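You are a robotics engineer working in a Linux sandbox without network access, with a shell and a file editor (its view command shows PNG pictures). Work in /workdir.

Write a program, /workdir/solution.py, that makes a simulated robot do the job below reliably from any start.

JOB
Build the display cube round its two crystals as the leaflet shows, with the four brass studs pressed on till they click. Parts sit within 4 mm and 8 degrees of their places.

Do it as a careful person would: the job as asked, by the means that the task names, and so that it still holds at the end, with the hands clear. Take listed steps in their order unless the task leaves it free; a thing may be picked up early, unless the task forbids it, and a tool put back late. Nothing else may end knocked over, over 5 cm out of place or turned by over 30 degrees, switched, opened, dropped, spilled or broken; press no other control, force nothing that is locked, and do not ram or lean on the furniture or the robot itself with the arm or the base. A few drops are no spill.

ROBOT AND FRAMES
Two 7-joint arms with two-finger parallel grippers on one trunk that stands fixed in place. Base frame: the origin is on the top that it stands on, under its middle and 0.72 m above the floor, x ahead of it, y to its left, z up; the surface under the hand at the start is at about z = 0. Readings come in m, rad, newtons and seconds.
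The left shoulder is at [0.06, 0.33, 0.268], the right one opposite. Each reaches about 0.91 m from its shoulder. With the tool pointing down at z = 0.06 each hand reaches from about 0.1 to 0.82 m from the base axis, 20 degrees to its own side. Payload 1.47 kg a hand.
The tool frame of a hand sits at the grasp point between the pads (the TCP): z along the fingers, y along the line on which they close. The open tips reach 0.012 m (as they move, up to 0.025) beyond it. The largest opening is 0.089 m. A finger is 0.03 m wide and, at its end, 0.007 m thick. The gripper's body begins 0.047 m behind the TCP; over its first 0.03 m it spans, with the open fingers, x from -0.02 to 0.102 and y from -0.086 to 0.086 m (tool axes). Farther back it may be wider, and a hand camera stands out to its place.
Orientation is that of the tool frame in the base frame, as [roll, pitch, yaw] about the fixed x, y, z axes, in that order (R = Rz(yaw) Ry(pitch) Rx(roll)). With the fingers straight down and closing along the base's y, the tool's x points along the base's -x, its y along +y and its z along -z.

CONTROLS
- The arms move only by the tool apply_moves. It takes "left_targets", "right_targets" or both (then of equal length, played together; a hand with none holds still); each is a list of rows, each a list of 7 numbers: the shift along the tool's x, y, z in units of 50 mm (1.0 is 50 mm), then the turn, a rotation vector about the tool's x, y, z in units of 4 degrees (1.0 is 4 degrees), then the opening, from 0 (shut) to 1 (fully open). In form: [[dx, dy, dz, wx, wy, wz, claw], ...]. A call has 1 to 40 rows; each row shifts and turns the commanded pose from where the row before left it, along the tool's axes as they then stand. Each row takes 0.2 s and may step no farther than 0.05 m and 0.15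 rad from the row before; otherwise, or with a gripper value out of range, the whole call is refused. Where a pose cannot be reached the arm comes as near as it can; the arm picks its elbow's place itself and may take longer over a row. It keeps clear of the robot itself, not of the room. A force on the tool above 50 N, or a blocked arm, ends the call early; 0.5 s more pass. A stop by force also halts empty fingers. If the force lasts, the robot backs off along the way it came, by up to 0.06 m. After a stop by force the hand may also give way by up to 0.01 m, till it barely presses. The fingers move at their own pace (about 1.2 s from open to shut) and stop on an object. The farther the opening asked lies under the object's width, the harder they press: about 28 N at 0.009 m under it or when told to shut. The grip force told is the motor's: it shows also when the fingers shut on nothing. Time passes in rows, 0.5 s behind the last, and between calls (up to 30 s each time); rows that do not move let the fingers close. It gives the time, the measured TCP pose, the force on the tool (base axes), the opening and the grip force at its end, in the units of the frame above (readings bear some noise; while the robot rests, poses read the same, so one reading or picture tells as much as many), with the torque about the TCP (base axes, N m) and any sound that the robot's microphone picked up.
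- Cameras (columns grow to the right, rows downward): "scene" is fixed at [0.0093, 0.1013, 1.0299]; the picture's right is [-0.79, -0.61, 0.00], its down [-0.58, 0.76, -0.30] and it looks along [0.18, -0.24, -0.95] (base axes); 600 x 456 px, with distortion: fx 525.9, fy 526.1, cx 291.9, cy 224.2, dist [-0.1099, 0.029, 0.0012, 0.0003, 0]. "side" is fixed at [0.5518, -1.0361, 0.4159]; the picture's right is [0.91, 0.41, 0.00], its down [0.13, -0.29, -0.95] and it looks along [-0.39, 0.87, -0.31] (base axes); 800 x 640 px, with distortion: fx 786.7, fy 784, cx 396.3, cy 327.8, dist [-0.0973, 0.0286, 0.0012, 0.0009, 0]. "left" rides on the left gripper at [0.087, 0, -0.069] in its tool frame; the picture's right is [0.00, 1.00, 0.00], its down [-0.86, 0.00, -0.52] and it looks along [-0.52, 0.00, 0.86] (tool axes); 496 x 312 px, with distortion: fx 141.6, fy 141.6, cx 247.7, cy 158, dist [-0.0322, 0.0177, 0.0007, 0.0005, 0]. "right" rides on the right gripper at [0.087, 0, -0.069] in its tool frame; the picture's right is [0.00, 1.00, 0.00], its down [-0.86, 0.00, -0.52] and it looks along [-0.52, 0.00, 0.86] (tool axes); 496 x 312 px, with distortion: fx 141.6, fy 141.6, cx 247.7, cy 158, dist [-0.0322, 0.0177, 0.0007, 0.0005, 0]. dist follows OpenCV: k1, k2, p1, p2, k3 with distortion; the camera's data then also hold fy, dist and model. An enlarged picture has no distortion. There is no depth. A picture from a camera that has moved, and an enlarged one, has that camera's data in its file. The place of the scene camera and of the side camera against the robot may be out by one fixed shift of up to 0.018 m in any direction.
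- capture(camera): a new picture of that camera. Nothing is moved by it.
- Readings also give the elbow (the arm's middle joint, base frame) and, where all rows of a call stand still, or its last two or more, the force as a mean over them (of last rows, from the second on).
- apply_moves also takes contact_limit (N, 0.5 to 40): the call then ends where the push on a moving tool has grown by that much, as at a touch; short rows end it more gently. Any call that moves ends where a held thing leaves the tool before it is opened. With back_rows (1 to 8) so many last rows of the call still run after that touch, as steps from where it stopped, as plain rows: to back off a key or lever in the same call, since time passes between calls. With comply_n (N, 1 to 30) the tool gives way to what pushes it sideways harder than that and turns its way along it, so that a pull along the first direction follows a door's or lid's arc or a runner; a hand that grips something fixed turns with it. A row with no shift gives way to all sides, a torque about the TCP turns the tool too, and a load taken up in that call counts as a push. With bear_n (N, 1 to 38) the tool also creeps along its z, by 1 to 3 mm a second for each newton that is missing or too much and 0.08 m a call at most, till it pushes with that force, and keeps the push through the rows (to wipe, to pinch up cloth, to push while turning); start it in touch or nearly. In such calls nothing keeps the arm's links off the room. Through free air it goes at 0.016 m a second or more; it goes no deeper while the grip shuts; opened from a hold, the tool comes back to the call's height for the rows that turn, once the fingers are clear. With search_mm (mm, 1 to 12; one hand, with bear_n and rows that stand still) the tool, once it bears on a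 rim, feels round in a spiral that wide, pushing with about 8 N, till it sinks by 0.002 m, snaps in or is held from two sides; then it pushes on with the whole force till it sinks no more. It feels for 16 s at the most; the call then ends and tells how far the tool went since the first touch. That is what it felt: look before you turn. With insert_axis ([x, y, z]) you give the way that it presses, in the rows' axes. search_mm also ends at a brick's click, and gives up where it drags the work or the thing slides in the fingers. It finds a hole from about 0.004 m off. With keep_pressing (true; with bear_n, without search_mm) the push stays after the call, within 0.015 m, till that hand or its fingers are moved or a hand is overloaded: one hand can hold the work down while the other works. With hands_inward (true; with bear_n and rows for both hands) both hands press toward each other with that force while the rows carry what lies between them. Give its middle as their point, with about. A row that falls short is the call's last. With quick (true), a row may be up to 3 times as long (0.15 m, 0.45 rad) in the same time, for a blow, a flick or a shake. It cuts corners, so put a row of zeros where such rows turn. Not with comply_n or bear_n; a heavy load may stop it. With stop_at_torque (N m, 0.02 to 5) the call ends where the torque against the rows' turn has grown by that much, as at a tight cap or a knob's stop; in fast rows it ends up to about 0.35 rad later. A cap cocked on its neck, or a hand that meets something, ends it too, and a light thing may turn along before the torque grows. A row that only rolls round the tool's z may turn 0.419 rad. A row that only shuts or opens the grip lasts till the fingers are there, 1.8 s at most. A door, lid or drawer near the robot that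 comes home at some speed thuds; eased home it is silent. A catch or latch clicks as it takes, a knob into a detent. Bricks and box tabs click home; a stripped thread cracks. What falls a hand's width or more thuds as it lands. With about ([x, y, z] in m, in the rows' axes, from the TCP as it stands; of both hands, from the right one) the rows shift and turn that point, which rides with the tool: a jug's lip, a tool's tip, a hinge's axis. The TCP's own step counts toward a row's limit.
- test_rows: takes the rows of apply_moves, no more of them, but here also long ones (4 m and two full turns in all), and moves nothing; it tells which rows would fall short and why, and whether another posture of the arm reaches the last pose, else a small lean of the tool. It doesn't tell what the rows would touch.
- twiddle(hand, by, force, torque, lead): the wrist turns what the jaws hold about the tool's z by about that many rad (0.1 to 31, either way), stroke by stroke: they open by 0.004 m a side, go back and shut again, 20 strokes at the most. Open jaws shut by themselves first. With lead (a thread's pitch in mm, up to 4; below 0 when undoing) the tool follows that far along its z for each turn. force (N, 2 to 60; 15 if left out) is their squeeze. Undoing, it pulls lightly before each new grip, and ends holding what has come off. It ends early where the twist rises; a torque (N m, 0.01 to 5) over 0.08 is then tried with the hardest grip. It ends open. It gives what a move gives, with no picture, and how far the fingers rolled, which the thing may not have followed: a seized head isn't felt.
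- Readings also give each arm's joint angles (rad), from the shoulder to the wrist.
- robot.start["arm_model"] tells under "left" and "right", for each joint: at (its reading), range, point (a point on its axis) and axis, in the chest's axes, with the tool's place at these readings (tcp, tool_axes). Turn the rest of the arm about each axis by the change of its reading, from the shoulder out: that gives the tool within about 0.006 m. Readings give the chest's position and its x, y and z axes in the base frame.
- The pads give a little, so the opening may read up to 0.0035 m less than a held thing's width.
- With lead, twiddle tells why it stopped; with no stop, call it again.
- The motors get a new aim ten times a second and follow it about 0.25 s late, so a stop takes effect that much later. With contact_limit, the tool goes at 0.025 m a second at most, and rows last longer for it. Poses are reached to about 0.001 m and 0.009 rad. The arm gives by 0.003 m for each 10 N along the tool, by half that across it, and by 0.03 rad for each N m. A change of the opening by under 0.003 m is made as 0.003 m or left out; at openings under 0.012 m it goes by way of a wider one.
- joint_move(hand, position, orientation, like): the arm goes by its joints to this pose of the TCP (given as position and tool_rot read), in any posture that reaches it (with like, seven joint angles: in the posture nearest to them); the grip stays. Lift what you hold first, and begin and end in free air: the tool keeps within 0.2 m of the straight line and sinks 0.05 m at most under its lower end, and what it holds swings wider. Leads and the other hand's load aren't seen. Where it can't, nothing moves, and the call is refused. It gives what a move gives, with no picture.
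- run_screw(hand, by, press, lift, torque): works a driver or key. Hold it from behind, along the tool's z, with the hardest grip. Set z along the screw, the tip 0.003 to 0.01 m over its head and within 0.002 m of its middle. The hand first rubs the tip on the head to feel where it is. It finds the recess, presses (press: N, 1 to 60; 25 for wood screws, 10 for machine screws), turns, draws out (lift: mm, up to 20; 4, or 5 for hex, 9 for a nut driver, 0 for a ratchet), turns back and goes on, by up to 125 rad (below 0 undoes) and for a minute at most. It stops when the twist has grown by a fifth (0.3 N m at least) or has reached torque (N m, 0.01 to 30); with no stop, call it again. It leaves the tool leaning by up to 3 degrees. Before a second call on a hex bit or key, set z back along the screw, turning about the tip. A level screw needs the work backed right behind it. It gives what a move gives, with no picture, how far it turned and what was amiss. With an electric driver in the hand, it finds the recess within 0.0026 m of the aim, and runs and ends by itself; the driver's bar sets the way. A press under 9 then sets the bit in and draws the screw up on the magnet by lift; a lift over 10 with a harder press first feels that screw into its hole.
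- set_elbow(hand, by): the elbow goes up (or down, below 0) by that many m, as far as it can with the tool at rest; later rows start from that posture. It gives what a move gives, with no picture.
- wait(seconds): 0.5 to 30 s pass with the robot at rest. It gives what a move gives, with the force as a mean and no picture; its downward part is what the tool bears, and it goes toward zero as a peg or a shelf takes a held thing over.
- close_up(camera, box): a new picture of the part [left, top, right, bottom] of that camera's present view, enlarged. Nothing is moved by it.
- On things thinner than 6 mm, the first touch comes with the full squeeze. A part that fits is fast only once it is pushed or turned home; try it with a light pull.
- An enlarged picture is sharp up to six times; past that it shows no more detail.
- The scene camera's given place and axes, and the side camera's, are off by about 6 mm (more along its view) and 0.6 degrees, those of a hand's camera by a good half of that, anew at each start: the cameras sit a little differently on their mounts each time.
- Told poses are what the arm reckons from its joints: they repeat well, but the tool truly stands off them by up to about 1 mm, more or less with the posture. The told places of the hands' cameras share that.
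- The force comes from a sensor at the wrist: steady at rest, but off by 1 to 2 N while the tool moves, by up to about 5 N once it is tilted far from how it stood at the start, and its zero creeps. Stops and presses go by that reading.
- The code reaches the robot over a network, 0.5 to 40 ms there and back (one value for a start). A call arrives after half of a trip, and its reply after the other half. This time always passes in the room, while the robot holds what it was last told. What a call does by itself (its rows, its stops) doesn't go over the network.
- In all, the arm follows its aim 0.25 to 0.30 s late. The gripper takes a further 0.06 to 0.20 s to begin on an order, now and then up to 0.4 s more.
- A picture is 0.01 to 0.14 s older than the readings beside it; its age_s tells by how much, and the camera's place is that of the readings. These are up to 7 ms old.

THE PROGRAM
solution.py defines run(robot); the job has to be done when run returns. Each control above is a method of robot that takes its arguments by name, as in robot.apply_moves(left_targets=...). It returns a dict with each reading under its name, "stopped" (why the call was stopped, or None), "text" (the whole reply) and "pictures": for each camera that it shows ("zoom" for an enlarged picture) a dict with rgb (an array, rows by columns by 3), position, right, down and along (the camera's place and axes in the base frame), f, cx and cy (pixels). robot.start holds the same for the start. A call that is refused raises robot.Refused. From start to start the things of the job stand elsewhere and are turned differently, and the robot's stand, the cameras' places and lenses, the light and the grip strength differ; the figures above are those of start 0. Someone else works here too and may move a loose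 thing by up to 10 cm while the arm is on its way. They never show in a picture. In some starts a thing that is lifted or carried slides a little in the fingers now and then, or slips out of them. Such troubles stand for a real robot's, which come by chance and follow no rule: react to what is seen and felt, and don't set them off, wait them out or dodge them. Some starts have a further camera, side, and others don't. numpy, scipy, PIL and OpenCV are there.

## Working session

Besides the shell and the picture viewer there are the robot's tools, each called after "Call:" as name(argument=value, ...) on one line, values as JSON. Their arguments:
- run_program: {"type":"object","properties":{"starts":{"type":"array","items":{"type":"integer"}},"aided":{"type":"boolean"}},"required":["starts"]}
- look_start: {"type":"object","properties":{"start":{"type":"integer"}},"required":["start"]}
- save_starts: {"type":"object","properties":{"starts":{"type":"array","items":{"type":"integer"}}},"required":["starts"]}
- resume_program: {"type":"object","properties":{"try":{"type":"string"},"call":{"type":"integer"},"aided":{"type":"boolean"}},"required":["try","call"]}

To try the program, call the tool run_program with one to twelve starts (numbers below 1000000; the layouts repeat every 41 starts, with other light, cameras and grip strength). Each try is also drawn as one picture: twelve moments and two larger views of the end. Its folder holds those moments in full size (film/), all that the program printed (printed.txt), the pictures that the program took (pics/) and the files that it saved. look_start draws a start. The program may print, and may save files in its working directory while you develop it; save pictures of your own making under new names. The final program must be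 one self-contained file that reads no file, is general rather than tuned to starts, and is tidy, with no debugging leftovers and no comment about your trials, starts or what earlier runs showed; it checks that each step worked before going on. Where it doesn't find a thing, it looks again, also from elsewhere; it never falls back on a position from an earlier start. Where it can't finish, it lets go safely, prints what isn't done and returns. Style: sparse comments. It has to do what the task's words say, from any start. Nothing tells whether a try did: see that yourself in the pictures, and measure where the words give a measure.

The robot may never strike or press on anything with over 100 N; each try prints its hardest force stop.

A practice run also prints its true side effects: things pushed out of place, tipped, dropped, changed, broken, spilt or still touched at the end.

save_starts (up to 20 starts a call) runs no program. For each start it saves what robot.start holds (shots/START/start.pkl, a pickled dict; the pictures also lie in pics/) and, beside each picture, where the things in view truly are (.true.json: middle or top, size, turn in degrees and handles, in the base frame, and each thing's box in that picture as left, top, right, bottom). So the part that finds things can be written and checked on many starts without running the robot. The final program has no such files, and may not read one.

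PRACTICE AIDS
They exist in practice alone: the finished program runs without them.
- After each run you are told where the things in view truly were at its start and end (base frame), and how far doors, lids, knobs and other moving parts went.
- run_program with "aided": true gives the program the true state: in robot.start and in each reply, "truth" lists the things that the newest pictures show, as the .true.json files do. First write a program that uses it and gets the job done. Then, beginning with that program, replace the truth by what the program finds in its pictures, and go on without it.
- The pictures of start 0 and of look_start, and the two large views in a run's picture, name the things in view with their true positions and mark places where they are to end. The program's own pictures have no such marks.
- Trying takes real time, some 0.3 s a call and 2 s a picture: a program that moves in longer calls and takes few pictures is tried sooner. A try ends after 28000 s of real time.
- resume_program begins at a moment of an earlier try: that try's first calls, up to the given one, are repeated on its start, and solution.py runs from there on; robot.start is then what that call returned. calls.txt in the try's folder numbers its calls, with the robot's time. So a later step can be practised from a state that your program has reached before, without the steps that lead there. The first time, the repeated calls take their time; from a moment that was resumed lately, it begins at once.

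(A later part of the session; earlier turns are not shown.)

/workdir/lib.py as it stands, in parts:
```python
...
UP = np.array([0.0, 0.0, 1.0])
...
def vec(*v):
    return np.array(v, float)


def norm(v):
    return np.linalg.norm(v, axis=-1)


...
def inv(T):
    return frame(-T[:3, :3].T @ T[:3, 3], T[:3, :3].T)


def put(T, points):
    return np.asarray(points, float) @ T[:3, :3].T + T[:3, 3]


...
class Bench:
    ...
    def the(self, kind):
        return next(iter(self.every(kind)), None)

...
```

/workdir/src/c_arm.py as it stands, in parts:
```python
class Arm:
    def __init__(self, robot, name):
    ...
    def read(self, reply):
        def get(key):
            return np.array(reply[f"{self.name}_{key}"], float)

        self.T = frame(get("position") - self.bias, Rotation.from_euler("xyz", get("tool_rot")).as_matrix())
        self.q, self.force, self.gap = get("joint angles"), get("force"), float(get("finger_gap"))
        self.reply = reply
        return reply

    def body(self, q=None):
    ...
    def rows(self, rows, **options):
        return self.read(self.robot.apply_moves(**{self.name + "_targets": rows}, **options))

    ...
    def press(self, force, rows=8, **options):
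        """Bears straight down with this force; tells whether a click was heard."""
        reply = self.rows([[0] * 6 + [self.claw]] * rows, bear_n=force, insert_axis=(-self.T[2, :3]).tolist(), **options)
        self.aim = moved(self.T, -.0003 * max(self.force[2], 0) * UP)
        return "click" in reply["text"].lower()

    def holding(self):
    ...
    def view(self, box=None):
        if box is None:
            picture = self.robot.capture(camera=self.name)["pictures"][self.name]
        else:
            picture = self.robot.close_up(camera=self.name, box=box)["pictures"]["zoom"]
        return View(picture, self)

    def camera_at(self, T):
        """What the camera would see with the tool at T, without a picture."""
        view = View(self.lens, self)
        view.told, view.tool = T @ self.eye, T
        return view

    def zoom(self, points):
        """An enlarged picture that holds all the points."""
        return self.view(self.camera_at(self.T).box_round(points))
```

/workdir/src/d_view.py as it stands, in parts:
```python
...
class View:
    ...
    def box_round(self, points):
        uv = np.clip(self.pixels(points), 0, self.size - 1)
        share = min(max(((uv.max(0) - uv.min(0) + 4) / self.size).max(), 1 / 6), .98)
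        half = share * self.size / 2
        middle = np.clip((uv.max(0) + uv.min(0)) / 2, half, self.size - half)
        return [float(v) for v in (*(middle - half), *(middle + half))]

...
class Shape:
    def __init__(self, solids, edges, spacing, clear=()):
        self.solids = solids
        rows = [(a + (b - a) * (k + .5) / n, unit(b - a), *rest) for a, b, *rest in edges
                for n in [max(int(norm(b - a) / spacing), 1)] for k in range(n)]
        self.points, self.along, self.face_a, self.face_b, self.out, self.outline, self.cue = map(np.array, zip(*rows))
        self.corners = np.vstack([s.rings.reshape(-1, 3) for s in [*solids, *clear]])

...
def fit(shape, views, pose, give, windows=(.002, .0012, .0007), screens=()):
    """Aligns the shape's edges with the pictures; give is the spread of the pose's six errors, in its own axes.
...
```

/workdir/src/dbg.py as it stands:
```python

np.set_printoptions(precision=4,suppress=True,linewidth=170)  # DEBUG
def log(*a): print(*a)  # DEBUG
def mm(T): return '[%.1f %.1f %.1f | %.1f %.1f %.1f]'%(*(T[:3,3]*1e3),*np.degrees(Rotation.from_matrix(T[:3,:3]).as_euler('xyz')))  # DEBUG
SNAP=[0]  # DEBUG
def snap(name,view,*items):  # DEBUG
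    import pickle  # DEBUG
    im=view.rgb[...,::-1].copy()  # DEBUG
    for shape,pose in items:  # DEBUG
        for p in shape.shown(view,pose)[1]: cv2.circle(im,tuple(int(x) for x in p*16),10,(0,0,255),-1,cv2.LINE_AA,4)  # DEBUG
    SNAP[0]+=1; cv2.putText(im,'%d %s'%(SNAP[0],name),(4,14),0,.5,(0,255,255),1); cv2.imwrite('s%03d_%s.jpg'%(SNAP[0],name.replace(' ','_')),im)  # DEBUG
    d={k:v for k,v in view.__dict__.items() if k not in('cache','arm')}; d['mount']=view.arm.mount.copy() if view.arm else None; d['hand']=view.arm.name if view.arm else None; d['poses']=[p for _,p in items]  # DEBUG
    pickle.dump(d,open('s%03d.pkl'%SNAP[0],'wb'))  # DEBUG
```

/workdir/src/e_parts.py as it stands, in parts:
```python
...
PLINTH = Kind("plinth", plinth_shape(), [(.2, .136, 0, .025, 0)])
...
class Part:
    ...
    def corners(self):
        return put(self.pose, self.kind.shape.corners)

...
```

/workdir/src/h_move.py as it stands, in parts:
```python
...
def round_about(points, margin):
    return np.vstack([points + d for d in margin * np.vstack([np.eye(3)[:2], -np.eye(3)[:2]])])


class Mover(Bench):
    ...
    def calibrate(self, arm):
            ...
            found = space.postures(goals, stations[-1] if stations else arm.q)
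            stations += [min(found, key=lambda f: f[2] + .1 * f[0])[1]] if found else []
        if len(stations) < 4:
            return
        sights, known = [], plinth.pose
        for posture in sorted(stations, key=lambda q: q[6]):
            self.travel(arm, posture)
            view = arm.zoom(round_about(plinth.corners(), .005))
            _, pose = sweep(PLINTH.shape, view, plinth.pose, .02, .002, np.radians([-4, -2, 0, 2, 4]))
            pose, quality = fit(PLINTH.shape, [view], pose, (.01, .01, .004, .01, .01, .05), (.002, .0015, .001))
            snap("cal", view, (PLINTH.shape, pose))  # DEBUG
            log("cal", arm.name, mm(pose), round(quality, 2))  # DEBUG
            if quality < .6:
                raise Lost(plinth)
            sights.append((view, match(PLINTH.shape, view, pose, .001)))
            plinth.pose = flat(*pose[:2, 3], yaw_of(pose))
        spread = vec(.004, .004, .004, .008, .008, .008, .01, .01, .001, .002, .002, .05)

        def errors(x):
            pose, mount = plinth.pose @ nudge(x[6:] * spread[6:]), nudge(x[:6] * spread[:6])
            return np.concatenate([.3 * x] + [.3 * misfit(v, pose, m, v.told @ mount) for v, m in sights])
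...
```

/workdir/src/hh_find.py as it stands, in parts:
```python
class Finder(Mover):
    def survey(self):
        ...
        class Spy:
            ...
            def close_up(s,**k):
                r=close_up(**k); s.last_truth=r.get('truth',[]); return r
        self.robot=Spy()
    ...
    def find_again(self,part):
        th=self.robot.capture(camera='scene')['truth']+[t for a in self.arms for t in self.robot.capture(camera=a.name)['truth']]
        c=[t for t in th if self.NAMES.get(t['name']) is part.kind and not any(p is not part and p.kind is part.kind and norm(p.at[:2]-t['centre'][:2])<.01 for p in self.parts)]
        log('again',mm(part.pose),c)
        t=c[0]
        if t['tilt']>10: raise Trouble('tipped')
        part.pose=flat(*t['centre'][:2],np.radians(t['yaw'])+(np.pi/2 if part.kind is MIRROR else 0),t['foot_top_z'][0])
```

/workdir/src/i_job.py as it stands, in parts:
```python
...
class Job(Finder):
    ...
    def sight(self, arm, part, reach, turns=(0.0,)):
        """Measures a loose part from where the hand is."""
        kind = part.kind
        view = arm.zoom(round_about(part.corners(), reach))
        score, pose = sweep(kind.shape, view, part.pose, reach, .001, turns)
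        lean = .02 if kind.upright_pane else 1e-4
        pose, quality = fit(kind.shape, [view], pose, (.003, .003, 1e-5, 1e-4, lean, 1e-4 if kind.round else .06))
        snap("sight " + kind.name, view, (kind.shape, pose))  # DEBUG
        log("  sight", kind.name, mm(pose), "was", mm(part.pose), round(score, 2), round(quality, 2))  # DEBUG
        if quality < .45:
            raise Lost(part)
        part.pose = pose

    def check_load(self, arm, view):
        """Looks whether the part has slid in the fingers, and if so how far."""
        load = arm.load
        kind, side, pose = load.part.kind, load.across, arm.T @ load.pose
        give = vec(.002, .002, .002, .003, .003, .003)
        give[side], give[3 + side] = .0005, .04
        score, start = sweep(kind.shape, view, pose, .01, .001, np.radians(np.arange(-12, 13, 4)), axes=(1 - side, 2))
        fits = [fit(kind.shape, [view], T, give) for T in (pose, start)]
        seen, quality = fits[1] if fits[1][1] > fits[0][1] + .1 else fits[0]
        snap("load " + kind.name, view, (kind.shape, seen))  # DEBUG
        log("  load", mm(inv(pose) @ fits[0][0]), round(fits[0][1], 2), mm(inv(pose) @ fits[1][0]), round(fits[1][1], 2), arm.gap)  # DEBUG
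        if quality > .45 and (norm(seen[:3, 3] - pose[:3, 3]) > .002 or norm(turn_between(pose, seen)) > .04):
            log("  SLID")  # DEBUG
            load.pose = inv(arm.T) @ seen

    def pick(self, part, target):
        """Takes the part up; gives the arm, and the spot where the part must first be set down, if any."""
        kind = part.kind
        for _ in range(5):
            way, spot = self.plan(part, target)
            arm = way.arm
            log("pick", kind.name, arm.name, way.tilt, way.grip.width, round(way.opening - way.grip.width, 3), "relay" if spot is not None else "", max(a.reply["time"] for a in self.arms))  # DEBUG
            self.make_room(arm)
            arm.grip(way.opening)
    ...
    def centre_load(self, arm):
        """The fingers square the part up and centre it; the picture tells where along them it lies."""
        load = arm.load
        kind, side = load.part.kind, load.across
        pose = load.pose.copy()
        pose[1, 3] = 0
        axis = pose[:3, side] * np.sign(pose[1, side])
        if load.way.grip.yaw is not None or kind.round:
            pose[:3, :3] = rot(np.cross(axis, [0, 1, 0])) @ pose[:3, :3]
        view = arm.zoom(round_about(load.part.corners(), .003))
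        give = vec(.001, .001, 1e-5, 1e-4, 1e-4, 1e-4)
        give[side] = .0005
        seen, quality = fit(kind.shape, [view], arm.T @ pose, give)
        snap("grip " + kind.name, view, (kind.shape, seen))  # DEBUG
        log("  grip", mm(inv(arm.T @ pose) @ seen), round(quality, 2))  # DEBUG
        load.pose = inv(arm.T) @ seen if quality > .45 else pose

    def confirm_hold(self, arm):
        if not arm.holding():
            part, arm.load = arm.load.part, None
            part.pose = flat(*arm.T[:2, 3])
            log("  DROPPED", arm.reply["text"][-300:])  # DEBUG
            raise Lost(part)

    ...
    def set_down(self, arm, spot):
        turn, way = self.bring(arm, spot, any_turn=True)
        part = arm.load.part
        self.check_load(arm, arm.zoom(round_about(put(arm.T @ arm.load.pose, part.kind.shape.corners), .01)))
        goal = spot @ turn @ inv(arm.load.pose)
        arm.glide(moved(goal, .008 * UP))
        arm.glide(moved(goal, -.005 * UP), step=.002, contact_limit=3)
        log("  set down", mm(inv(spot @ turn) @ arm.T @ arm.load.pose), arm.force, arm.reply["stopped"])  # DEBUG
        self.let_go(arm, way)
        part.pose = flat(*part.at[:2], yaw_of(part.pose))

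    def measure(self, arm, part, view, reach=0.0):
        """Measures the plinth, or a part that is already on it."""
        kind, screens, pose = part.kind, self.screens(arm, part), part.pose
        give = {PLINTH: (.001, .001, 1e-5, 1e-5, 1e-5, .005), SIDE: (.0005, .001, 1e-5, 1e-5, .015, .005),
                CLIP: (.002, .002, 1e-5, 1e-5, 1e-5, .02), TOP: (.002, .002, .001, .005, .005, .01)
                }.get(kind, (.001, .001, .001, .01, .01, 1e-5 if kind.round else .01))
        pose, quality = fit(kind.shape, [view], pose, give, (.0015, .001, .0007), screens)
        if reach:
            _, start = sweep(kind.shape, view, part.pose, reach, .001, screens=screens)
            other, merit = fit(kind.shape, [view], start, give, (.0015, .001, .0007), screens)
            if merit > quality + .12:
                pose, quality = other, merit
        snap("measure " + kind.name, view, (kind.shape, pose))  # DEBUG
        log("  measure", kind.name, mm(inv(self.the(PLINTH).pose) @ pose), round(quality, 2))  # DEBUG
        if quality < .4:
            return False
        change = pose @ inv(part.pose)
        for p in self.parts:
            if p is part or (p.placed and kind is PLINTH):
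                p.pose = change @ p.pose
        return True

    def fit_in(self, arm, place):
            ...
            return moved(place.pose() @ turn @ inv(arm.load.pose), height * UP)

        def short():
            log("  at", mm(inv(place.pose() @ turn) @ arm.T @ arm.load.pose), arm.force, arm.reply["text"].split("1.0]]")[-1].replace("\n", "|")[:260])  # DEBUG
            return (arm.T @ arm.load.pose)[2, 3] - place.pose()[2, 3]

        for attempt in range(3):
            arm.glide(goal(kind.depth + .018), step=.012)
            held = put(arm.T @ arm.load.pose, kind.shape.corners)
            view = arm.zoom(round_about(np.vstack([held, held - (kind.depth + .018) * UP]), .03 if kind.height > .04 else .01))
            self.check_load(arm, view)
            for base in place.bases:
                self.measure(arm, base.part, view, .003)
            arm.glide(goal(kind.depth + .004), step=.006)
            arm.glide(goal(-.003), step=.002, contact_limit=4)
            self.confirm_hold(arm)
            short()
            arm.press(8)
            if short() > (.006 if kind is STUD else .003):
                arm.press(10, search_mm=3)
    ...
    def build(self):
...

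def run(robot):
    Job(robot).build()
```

```bash
cd /workdir && python3 - <<'E'
p='/workdir/src/dbg.py'; s=open(p).read()
s=s.replace("def log(*a): print(*a)  # DEBUG","def log(*a):  # DEBUG\n    with open('log.txt','a') as f: print(*a,file=f)  # DEBUG\nTRUTH=[[]]  # DEBUG\nTN={'plinth':'cube plinth','mirror':'mirror pane','clip':'chrome clip','stud':'brass stud','rack':'pane holder'}  # DEBUG\ndef terr(kind,pose):  # DEBUG\n    c=put(pose,[0,0,kind.height/2 if kind.name!='plinth' else .02]); T=[t for t in TRUTH[0] if t['name']==TN.get(kind.name,kind.name)]  # DEBUG\n    if not T: return ''  # DEBUG\n    t=min(T,key=lambda t:norm(t['centre']-c)); return 'TRUE%s t%d'%(np.round((t['centre']-c)@pose[:3,:3]*1e3,1),t['tilt'])  # DEBUG")
open(p,'w').write(s)
p='/workdir/src/c_arm.py'; s=open(p).read()
s=s.replace("""            picture = self.robot.close_up(camera=self.name, box=box)["pictures"]["zoom"]
""","""            picture = self.robot.close_up(camera=self.name, box=box)["pictures"]["zoom"]
""")
s=s.replace("""        self.reply = reply
""","""        self.reply = reply
        self.heard = "click" in reply["text"].lower()
""")
s=s.replace("""        return "click" in reply["text"].lower()\n""","").replace("reply = self.rows([[0] * 6 + [self.claw]] * rows","self.rows([[0] * 6 + [self.claw]] * rows").replace("Bears straight down with this force; tells whether a click was heard.","Bears straight down with this force.")
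open(p,'w').write(s)
p='/workdir/src/hh_find.py'; s=open(p).read()
s=s.replace("s.last_truth=r.get('truth',[])","TRUTH[0]=r.get('truth',[])").replace("log('again',mm(part.pose),c)","log('again',mm(part.pose),c[0]['centre'],c[0]['yaw'],c[0]['tilt'])")
open(p,'w').write(s)
p='/workdir/src/h_move.py'; s=open(p).read()
s=s.replace(""".02, .002, np.radians([-4, -2, 0, 2, 4]))""",""".021, .003, np.radians([-4, 0, 4]))""").replace("(.01, .01, .004, .01, .01, .05), (.002, .0015, .001))","(.01, .01, .006, .01, .01, .05),\n                                (.006, .004, .003, .002, .001))").replace("quality < .6","quality < .7")
open(p,'w').write(s)
p='/workdir/src/d_view.py'; s=open(p).read()
s=s.replace("def __init__(self, solids, edges, spacing, clear=()):","def __init__(self, solids, edges, spacing, clear=(), least=1):").replace("max(int(norm(b - a) / spacing), 1)] for k","max(int(norm(b - a) / spacing), least)] for k")
open(p,'w').write(s)
p='/workdir/src/i_job.py'; s=open(p).read()
a=s.index('    def check_load'); b=s.index('    def pick(')
s=s[:a]+'''    def check_load(self, arm):
        """Looks whether the part has slid in the fingers, and if so how far."""
        load = arm.load
        view = arm.view(load.box)
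        kind, side, pose = load.part.kind, load.across, arm.T @ load.pose
        give = vec(.002, .002, .002, .003, .003, .003)
        give[side], give[3 + side] = .0005, .04
        still = fit(kind.shape, [view], pose, np.full(6, .0002), (.0007,))[1]
        seen, quality = fit(kind.shape, [view], pose, give)
        snap("load " + kind.name, view, (kind.shape, pose))  # DEBUG
        log("  load", round(still, 2), mm(inv(pose) @ seen), round(quality, 2), arm.gap, terr(kind, pose))  # DEBUG

'''+s[b:]
s=s.replace("view = arm.zoom(round_about(load.part.corners(), .003))","load.box = arm.camera_at(arm.T).box_round(round_about(load.part.corners(), .008))\n        view = arm.view(load.box)")
s=s.replace("""log("  grip", mm(inv(arm.T @ pose) @ seen), round(quality, 2))""","""log("  grip", mm(inv(arm.T @ pose) @ seen), round(quality, 2), terr(kind, seen))""")
s=s.replace("self.check_load(arm, arm.zoom(round_about(put(arm.T @ arm.load.pose, part.kind.shape.corners), .01)))","self.check_load(arm)")
s=s.replace("""            held = put(arm.T @ arm.load.pose, kind.shape.corners)
            view = arm.zoom(round_about(np.vstack([held, held - (kind.depth + .018) * UP]), .03 if kind.height > .04 else .01))
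            self.check_load(arm, view)
""","""            self.check_load(arm)
            view = arm.zoom(round_about(np.vstack([base.part.corners() for base in place.bases]), .005))
""")
s=s.replace("""round(score, 2), round(quality, 2))  # DEBUG""","""round(score, 2), round(quality, 2), terr(kind, pose))  # DEBUG""")
s=s.replace("""mm(inv(self.the(PLINTH).pose) @ pose), round(quality, 2))""","""mm(inv(self.the(PLINTH).pose) @ pose), round(quality, 2), terr(kind, pose))""")
import re
s=re.sub(r'        log\("  truth".*\n','',s)
s=s.replace("""arm.reply["text"].split("1.0]]")[-1].replace("\\n", "|")[:260])""","""arm.gap, arm.reply["text"].split("1.0]]")[-1].replace("\\n", "|").replace("the commanded pose","")[:200])""")
s=s.replace("""log("  DROPPED", arm.reply["text"][-300:])""","""log("  DROPPED", mm(arm.T), arm.reply["text"].split("1.0]]")[-1])""")
s=s.replace("""def run(robot):
    Job(robot).build()""","""def run(robot):
    try:
        Job(robot).build()
        print("done")
    except Trouble as trouble:
        print("not done:", trouble)""")
open(p,'w').write(s)
E
./build.sh; python3 -c "import lib"
```

```text
(no output)
```

Call:
run_program(starts=[22,2,8,13], aided=true)

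```text
start 22: the program ran to its end; ended at 571 s after 417 calls; force stops 0; side effects: none; picture: runs/012_start22/film.png
truly, at the start (base frame, m): cube plinth middle [0.243, 0.021, 0.02], turned 35.0 degrees; tall crystal middle [0.413, -0.048, 0.035], turned -99.0 degrees; squat crystal middle [0.439, 0.125, 0.022], turned -178.0 degrees; mirror pane middle [0.432, 0.292, 0.066], turned -85.0 degrees; side pane middle [0.279, 0.32, 0.065], turned -85.0 degrees; side pane middle [0.286, 0.24, 0.065], turned -85.0 degrees; chrome clip middle [0.44, 0.048, 0.015], turned 27.0 degrees; chrome clip middle [0.392, 0.067, 0.015], turned -30.0 degrees; chrome clip middle [0.239, -0.357, 0.015], turned 97.0 degrees; chrome clip middle [0.183, -0.336, 0.015], turned 116.0 degrees; top pane middle [0.452, -0.329, 0.014], turned 168.0 degrees; brass stud middle [0.422, -0.229, 0.008], turned 107.0 degrees; brass stud middle [0.247, -0.216, 0.008], turned -30.0 degrees; brass stud middle [0.15, -0.131, 0.008], turned 7.0 degrees; brass stud middle [0.329, -0.147, 0.008], turned 81.0 degrees; display cube leaflet middle [0.596, 0.0, 0.133], turned -90.0 degrees
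truly, at the end (base frame, m): cube plinth middle [0.244, 0.02, 0.02], turned 36.0 degrees; tall crystal middle [0.224, -0.005, 0.053], turned 38.0 degrees; squat crystal middle [0.274, 0.032, 0.04], turned -54.0 degrees; mirror pane middle [0.211, 0.065, 0.074], turned -144.0 degrees; side pane middle [0.307, 0.065, 0.073], turned -144.0 degrees; side pane middle [0.18, -0.026, 0.073], turned -144.0 degrees; chrome clip middle [0.199, -0.052, 0.133], turned 36.0 degrees; chrome clip middle [0.162, 0.0, 0.133], turned 36.0 degrees; chrome clip middle [0.326, 0.038, 0.133], turned -144.0 degrees; chrome clip middle [0.289, 0.091, 0.133], turned -143.0 degrees; top pane middle [0.243, 0.019, 0.148], turned -144.0 degrees; brass stud middle [0.326, 0.039, 0.149], turned 120.0 degrees; brass stud middle [0.289, 0.091, 0.147], turned 15.0 degrees; brass stud middle [0.162, 0.0, 0.149], turned 117.0 degrees; brass stud middle [0.199, -0.052, 0.149], turned 75.0 degrees; display cube leaflet middle [0.596, 0.0, 0.133], turned -90.0 degrees
done

start 2: the program ran to its end; ended at 531 s after 413 calls; force stops 0; side effects: none; picture: runs/012_start2/film.png
truly, at the start (base frame, m): cube plinth middle [0.314, -0.094, 0.02], turned -88.0 degrees; tall crystal middle [0.444, 0.029, 0.035], turned 174.0 degrees; squat crystal middle [0.428, -0.202, 0.022], turned 88.0 degrees; mirror pane middle [0.419, 0.167, 0.066], turned -94.0 degrees; side pane middle [0.272, 0.219, 0.065], turned -94.0 degrees; side pane middle [0.266, 0.139, 0.065], turned -94.0 degrees; chrome clip middle [0.289, -0.228, 0.015], turned -150.0 degrees; chrome clip middle [0.286, -0.313, 0.015], turned -169.0 degrees; chrome clip middle [0.173, -0.099, 0.015], turned -174.0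 degrees; chrome clip middle [0.268, -0.431, 0.015], turned -39.0 degrees; top pane middle [0.419, -0.372, 0.014], turned 88.0 degrees; brass stud middle [0.102, -0.06, 0.008], turned -44.0 degrees; brass stud middle [0.022, -0.217, 0.008], turned 159.0 degrees; brass stud middle [0.066, -0.12, 0.008], turned -167.0 degrees; brass stud middle [0.223, -0.249, 0.008], turned -24.0 degrees; display cube leaflet middle [0.596, -0.1, 0.133], turned -90.0 degrees
truly, at the end (base frame, m): cube plinth middle [0.314, -0.094, 0.02], turned -88.0 degrees; tall crystal middle [0.306, -0.064, 0.053], turned -179.0 degrees; squat crystal middle [0.308, -0.125, 0.04], turned 31.0 degrees; mirror pane middle [0.37, -0.093, 0.074], turned -89.0 degrees; side pane middle [0.317, -0.172, 0.073], turned -88.0 degrees; side pane middle [0.313, -0.016, 0.073], turned -88.0 degrees; chrome clip middle [0.345, -0.015, 0.133], turned -89.0 degrees; chrome clip middle [0.285, -0.174, 0.133], turned -88.0 degrees; chrome clip middle [0.281, -0.017, 0.133], turned -88.0 degrees; chrome clip middle [0.349, -0.172, 0.133], turned -89.0 degrees; top pane middle [0.316, -0.095, 0.148], turned 91.0 degrees; brass stud middle [0.281, -0.017, 0.149], turned -20.0 degrees; brass stud middle [0.349, -0.172, 0.149], turned -158.0 degrees; brass stud middle [0.286, -0.174, 0.149], turned -110.0 degrees; brass stud middle [0.345, -0.015, 0.147], turned -36.0 degrees; display cube leaflet middle [0.596, -0.1, 0.133], turned -90.0 degrees
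done

start 8: the program ran to its end; ended at 79 s after 73 calls; force stops 0; side effects: none; picture: runs/012_start8/film.png
truly, at the start (base frame, m): cube plinth middle [0.284, -0.089, 0.02], turned 178.0 degrees; tall crystal middle [0.443, -0.042, 0.035], turned -73.0 degrees; squat crystal middle [0.168, 0.076, 0.022], turned -18.0 degrees; mirror pane middle [0.446, 0.113, 0.066], turned -90.0 degrees; side pane middle [0.297, 0.154, 0.065], turned -90.0 degrees; side pane middle [0.296, 0.074, 0.065], turned -90.0 degrees; chrome clip middle [0.395, -0.193, 0.015], turned -146.0 degrees; chrome clip middle [0.113, -0.13, 0.015], turned 93.0 degrees; chrome clip middle [0.212, -0.231, 0.015], turned -127.0 degrees; chrome clip middle [0.26, -0.197, 0.015], turned 116.0 degrees; top pane middle [0.386, -0.365, 0.014], turned -89.0 degrees; brass stud middle [0.113, -0.448, 0.008], turned -137.0 degrees; brass stud middle [0.209, -0.319, 0.008], turned 87.0 degrees; brass stud middle [0.195, -0.52, 0.008], turned 64.0 degrees; brass stud middle [0.295, -0.349, 0.008], turned -139.0 degrees; display cube leaflet middle [0.596, -0.1, 0.133], turned -90.0 degrees
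truly, at the end (base frame, m): cube plinth middle [0.284, -0.089, 0.02], turned 178.0 degrees; tall crystal middle [0.443, -0.042, 0.035], turned -73.0 degrees; squat crystal middle [0.168, 0.076, 0.022], turned -18.0 degrees; mirror pane middle [0.446, 0.113, 0.066], turned -90.0 degrees; side pane middle [0.297, 0.154, 0.065], turned -90.0 degrees; side pane middle [0.296, 0.074, 0.065], turned -90.0 degrees; chrome clip middle [0.395, -0.193, 0.015], turned -146.0 degrees; chrome clip middle [0.113, -0.13, 0.015], turned 93.0 degrees; chrome clip middle [0.212, -0.231, 0.015], turned -127.0 degrees; chrome clip middle [0.26, -0.197, 0.015], turned 116.0 degrees; top pane middle [0.386, -0.365, 0.014], turned -89.0 degrees; brass stud middle [0.113, -0.448, 0.008], turned -137.0 degrees; brass stud middle [0.209, -0.319, 0.008], turned 87.0 degrees; brass stud middle [0.195, -0.52, 0.008], turned 64.0 degrees; brass stud middle [0.295, -0.349, 0.008], turned -139.0 degrees; pane holder middle [0.346, 0.113, 0.014], turned -90.0 degrees
not done: the left arm finds no way

start 13: the program ran to its end; ended at 530 s after 381 calls; force stops 0; side effects: none; picture: runs/012_start13/film.png
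truly, at the start (base frame, m): cube plinth middle [0.35, 0.112, 0.02], turned -138.0 degrees; tall crystal middle [0.526, 0.183, 0.035], turned -49.0 degrees; squat crystal middle [0.427, 0.027, 0.022], turned -172.0 degrees; mirror pane middle [0.545, 0.309, 0.066], turned -133.0 degrees; side pane middle [0.462, 0.441, 0.065], turned -133.0 degrees; side pane middle [0.408, 0.382, 0.065], turned -133.0 degrees; chrome clip middle [0.162, -0.08, 0.015], turned -95.0 degrees; chrome clip middle [0.206, -0.028, 0.015], turned 147.0 degrees; chrome clip middle [0.111, 0.11, 0.015], turned 175.0 degrees; chrome clip middle [0.179, 0.157, 0.015], turned -148.0 degrees; top pane middle [0.247, -0.132, 0.014], turned -136.0 degrees; brass stud middle [0.117, -0.062, 0.008], turned 65.0 degrees; brass stud middle [0.316, 0.241, 0.008], turned 4.0 degrees; brass stud middle [0.117, -0.173, 0.008], turned -56.0 degrees; brass stud middle [0.037, -0.085, 0.008], turned 12.0 degrees; display cube leaflet middle [0.563, -0.068, 0.133], turned -135.0 degrees
truly, at the end (base frame, m): cube plinth middle [0.35, 0.112, 0.02], turned -138.0 degrees; tall crystal middle [0.369, 0.139, 0.053], turned 42.0 degrees; squat crystal middle [0.323, 0.098, 0.04], turned -78.0 degrees; mirror pane middle [0.389, 0.071, 0.074], turned -138.0 degrees; side pane middle [0.293, 0.059, 0.073], turned -138.0 degrees; side pane middle [0.408, 0.164, 0.073], turned 42.0 degrees; chrome clip middle [0.315, 0.036, 0.133], turned -137.0 degrees; chrome clip middle [0.386, 0.187, 0.133], turned -138.0 degrees; chrome clip middle [0.272, 0.083, 0.133], turned 42.0 degrees; chrome clip middle [0.429, 0.14, 0.133], turned -137.0 degrees; top pane middle [0.352, 0.111, 0.148], turned -137.0 degrees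; brass stud middle [0.386, 0.188, 0.149], turned 142.0 degrees; brass stud middle [0.43, 0.141, 0.149], turned -11.0 degrees; brass stud middle [0.315, 0.036, 0.147], turned -116.0 degrees; brass stud middle [0.272, 0.083, 0.149], turned 63.0 degrees; display cube leaflet middle [0.563, -0.068, 0.133], turned -135.0 degrees
done
```

```bash
cd /workdir && cat > lg.sh <<'E'
#!/bin/bash
sed -E 's/: the force on the tool changed.*//; s/stopped in row ([0-9]+) \((left|right) hand\)/stop\1/; s/-0\.0\b/0/g; s/\b0\.0\b/0/g; s/ +/ /g; s/\[ /[/g' /workdir/runs/$1/log.txt | cut -c1-${W:-170}
E
chmod +x lg.sh; ./lg.sh 012_start22 | sed -n '/pick top/,$p'; tail -5 runs/012_start8/log.txt
```

```text
pick top pane right 0 0.022 0.016 390.5
 sight top pane [451.3 -328.9 0 | 0 0 168.4] was [452.0 -329.0 0 | 0 0 168.0] 0.56 0.53 TRUE[-0.7 -0.1 0.5] t0
 gap 0.022 [0. 0.1 0.7] [-0.2 -0.3 -0.2 | -0.2 0.1 -0.1]
 grip [-0.1 -0.3 0 | 0 0 0] 0.54 TRUE[-0.8 0.3 0.5] t0
 lifted 0.022 [-0.1 -0.3 -1.2] None
 measure plinth [1.8 1.0 0 | 0 0 -0.1] 0.72 TRUE[0. -2.1 0. ] t0
 load 0.59 [-0.2 -0.1 1.2 | 0.2 -0.1 0] 0.91 0.022 TRUE[-1.1 1.6 0.3] t0
 measure clip [-78.3 31.9 118.0 | 0.1 -0.2 0.7] 0.8 TRUE[-0. -0.6 0. ] t0
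 measure clip [-78.4 -32.6 118.0 | 0 -0.1 0.6] 0.84 TRUE[-0.4 0. 0. ] t0
 measure clip [78.0 30.8 118.0 | 0.2 0 -179.4] 0.78 TRUE[0.7 1.2 -0. ] t0
 measure clip [77.7 -33.8 118.0 | 0.1 -0.1 -179.8] 0.74 TRUE[0.1 1. -0. ] t0
 at [-0.6 -0.3 -0.1 | -0.1 0.1 0] [0. -0.2 0.5] 0.022 |stop11
 at [-1.2 -0.3 -0.1 | -0.1 0.2 0.1] [0.1 -0.7 5.7] 0.022 
 at [-1.2 -0.3 -0.1 | -0.1 0.2 0.1] [0.1 -0.7 5.7] 0.022 
 at [-0.6 -0.6 -0.1 | 0 0.2 0] [0.7 -1.3 3. ] 0.022 
 measure top pane [0.5 -0.6 134.9 | 0 0.1 179.5] 0.73 TRUE[0.4 1.5 -0.4] t0
pick stud left -0.2 0.016 0.016 427.2
 sight stud [149.3 -129.4 0 | 0 0 7.0] was [150.0 -131.0 0 | 0 0 7.0] 0.65 0.81 TRUE[0.5 -1.7 0. ] t0
 gap 0.0161 [0.2 0. 0.1] [-0.2 0.2 0.2 | 0 0.1 -0.1]
 grip [-1.2 0.3 0 | 0 0 0] 0.73 TRUE[1.6 0.6 0. ] t0
 lifted 0.0161 [0.3 0.2 -0.2] None
 measure plinth [-0.6 0.4 0 | 0 0 0.1] 0.81 TRUE[0.6 -2.5 0. ] t0
 load 0.29 [0 -0.3 1.6 | -0.7 -0.1 0] 0.72 0.0161 TRUE[1.6 0. -0.2] t0
 measure clip [-78.0 33.3 118.0 | 0.1 -0.2 -1.1] 0.59 TRUE[0.4 -2.4 0. ] t0
 at [0.5 -0.7 1.9 | 0 -0.1 0.1] [0.8 -0.8 1.1] 0.0161 |stop9
 at [0.4 -1.7 1.5 | -0.2 -0.1 0.1] [0.3 0. 8.1] 0.0161 
 at [0.4 -1.7 1.5 | -0.2 -0.1 0.1] [0.3 0. 8.1] 0.0161 
 at [0.3 -3.3 -1.4 | -0.9 -0.3 0.2] [-1.6 2.5 18.6] 0.0155 |heard: snap
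 at [0.1 -4.8 -1.7 | -1.2 -0.4 0.2] [-4.2 6.5 33.2] 0.0155 
 at [0.3 -3.1 -0.7 | -0.6 -0.1 0.2] [0.4 -0.4 12.2] 0.0155 |heard: pop
 measure stud [-77.8 33.6 139.6 | -0.4 -0.1 -30.9] 0.97 TRUE[1.5 -2.4 1.4] t0
pick stud left 0 0.016 0.016 482.3
 sight stud [327.3 -145.8 0 | 0 0 81.0] was [329.0 -147.0 0 | 0 0 81.0] 0.71 0.79 TRUE[-0.9 -1.8 0. ] t0
 gap 0.0155 [0.1 0.4 0.2] [0.4 -0.2 -0.2 | -0.1 -0.3 -0.1]
 grip [-0.8 -0.2 0 | 0 0 0] 0.72 TRUE[0.4 -2.1 -0. ] t0
 lifted 0.0155 [-0.1 0.3 -0.1] None
 measure plinth [-0.5 -0.1 0 | 0 0 0] 0.71 TRUE[1.1 -2.4 0. ] t0
 load 0.69 [-0.2 1.7 -1.9 | 1.6 0 0] 0.97 0.0155 TRUE[0.6 -1.8 -0.6] t0
 measure clip [-78.2 -32.3 118.0 | 0 -0.1 0.4] 0.52 TRUE[0.6 -2. 0. ] t0
 at [0.1 -0.3 1.4 | -0.1 0 -0.2] [0.2 0.3 0.9] 0.0155 |stop9
 at [0 -1.4 1.2 | -0.3 0 -0.2] [-0.9 1.9 7.5] 0.0155 
 at [0 -1.4 1.2 | -0.3 0 -0.2] [-0.9 1.9 7.5] 0.0155 
 at [0.3 -3.1 -1.3 | -0.5 0.1 -0.2] [-2.6 3.9 19.6] 0.0155 
 at [-0.3 -4.8 -1.2 | -0.5 0.3 -0.2] [-4.8 6.9 32.5] 0.0155 
 at [-0.5 -2.9 -1.0 | -0.7 -0.1 -0.2] [-1.5 2.3 14.4] 0.0155 
 measure stud [-77.7 -32.3 138.5 | -0.4 -0.3 -29.8] 0.93 TRUE[1. -2.7 2.5] t0
pick stud left 0 0.016 0.016 512.0
 sight stud [245.5 -214.3 0 | 0 0 -30.0] was [247.0 -216.0 0 | 0 0 -30.0] 0.69 0.8 TRUE[2.1 -0.7 0. ] t0
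 gap 0.0155 [0.1 0.2 0.2] [0.3 -0.2 -0.3 | 0 0 0.1]
 grip [-1.1 -0.3 0 | 0 0 0] 0.77 TRUE[1.3 -1.4 -0. ] t0
 lifted 0.0155 [0.1 0.3 -0.3] None
 measure plinth [-0.7 -0.2 0 | 0 0 0.1] 0.55 TRUE[1.8 -2.2 0. ] t0
 load 0.55 [0.6 2.0 -1.0 | 1.4 0 0] 0.86 0.0155 TRUE[1.1 -1.5 -0.2] t0
 measure clip [80.2 30.9 118.0 | 0.2 0 -179.7] 0.68 TRUE[-1.1 2. -0. ] t0
 at [0 -0.5 1.6 | 0.1 0.1 0] [-0.1 0.4 0.4] 0.0155 |stop8
 at [0.4 -2.1 1.4 | -0.3 0 0.1] [-1. 1.9 9.4] 0.0155 
 at [0.4 -2.1 1.4 | -0.3 0 0.1] [-1. 1.9 9.4] 0.0155 
 at [0.4 -3.2 -1.2 | -0.4 0 0] [-2.8 4.3 19.3] 0.0155 
 at [1.3 -3.4 -1.4 | -0.3 0.1 0] [-6.7 9.9 32.2] 0.0155 |heard: snap
 at [0.8 -2.4 -1.5 | -0.6 0 0] [-0.2 0.8 11.2] 0.0155 
 measure stud [78.9 30.8 138.6 | -0.4 0.2 0.3] 0.9 TRUE[1. -2.1 0.4] t0
pick stud left 0 0.016 0.016 540.0
 sight stud [420.7 -228.3 0 | 0 0 107.0] was [422.0 -229.0 0 | 0 0 107.0] 0.71 0.8 TRUE[-1. -1. 0.] t0
 gap 0.0161 [0.1 0.3 -0.3] [0.2 -0.3 0 | 0 0 -0.2]
 grip [-0.8 -0.4 0 | 0 0 0] 0.79 TRUE[0.3 -1.3 0. ] t0
 lifted 0.0161 [0.1 0.3 -0.6] None
 measure plinth [-0.1 -0.9 0 | 0 0 -0.1] 0.68 TRUE[1.8 -1.2 0. ] t0
 load 0.75 [0.3 3.0 -1.9 | 1.2 0 0] 0.95 0.0161 TRUE[0.7 -0.8 0.1] t0
 measure clip [78.4 -32.7 118.0 | 0.1 -0.1 -178.7] 0.65 TRUE[-0.9 1.4 0. ] t0
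 at [0.2 -0.6 1.7 | -0.1 -0.1 0] [0.1 0.4 0.4] 0.0161 |stop9
 at [-0.1 -1.6 1.3 | -0.4 -0.1 0] [-0.5 1.3 7. ] 0.0161 
 at [-0.1 -1.6 1.3 | -0.4 -0.1 0] [-0.5 1.3 7. ] 0.0161 
 at [0.5 -3.3 -0.8 | -0.6 0 0] [-2.5 3.8 19.2] 0.0161 
 at [0.7 -4.4 -0.9 | -0.4 -0.1 -0.1] [-4.8 7.4 32.7] 0.0161 
 at [-0.2 -3.1 -0.6 | -0.6 0 0] [-1. 2.4 13.8] 0.0161 
 measure stud [78.4 -31.7 139.0 | -0.3 0.1 1.3] 0.93 TRUE[0.9 -2.4 2. ] t0
cal left [283.4 -93.8 5.4 | 0.1 -0.0 177.7] 0.94
swing off None [ 1.5863 -0.0175 -0.0902  2.3367 -0.7757  0.9373  2.0062] [ 1.045 -0.021  0.445  2.339 -0.766  0.927  1.997]
swing off None [ 1.5863 -0.0175 -0.0902  2.3367 -0.7757  0.9373  2.0062] [ 1.045 -0.021  0.445  2.339 -0.764  0.927  1.995]
swing off None [ 1.5863 -0.0175 -0.0902  2.3367 -0.7757  0.9373  2.0062] [ 1.045 -0.021  0.445  2.339 -0.764  0.927  1.995]
swing off None [ 1.5863 -0.0175 -0.0902  2.3367 -0.7757  0.9373  2.0062] [ 1.045 -0.021  0.445  2.339 -0.764  0.927  1.995]
```

```bash
cd /workdir && cat build.sh && wc -l src/*
```

```text
#!/bin/bash
cd /workdir; cat src/a_kin.py src/dbg.py $(LC_ALL=C ls src/[b-k]*_*.py) "$@" > solution.py; cp solution.py lib.py
  179 src/a_kin.py
  216 src/b_plan.py
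  104 src/c_arm.py
  258 src/d_view.py
   20 src/dbg.py
  141 src/e_parts.py
  119 src/f_world.py
   82 src/h_move.py
   33 src/hh_find.py
  260 src/i_job.py
   49 src/t1.py
   18 src/t2.py
   44 src/t3.py
   25 src/thead.py
 1548 total
```

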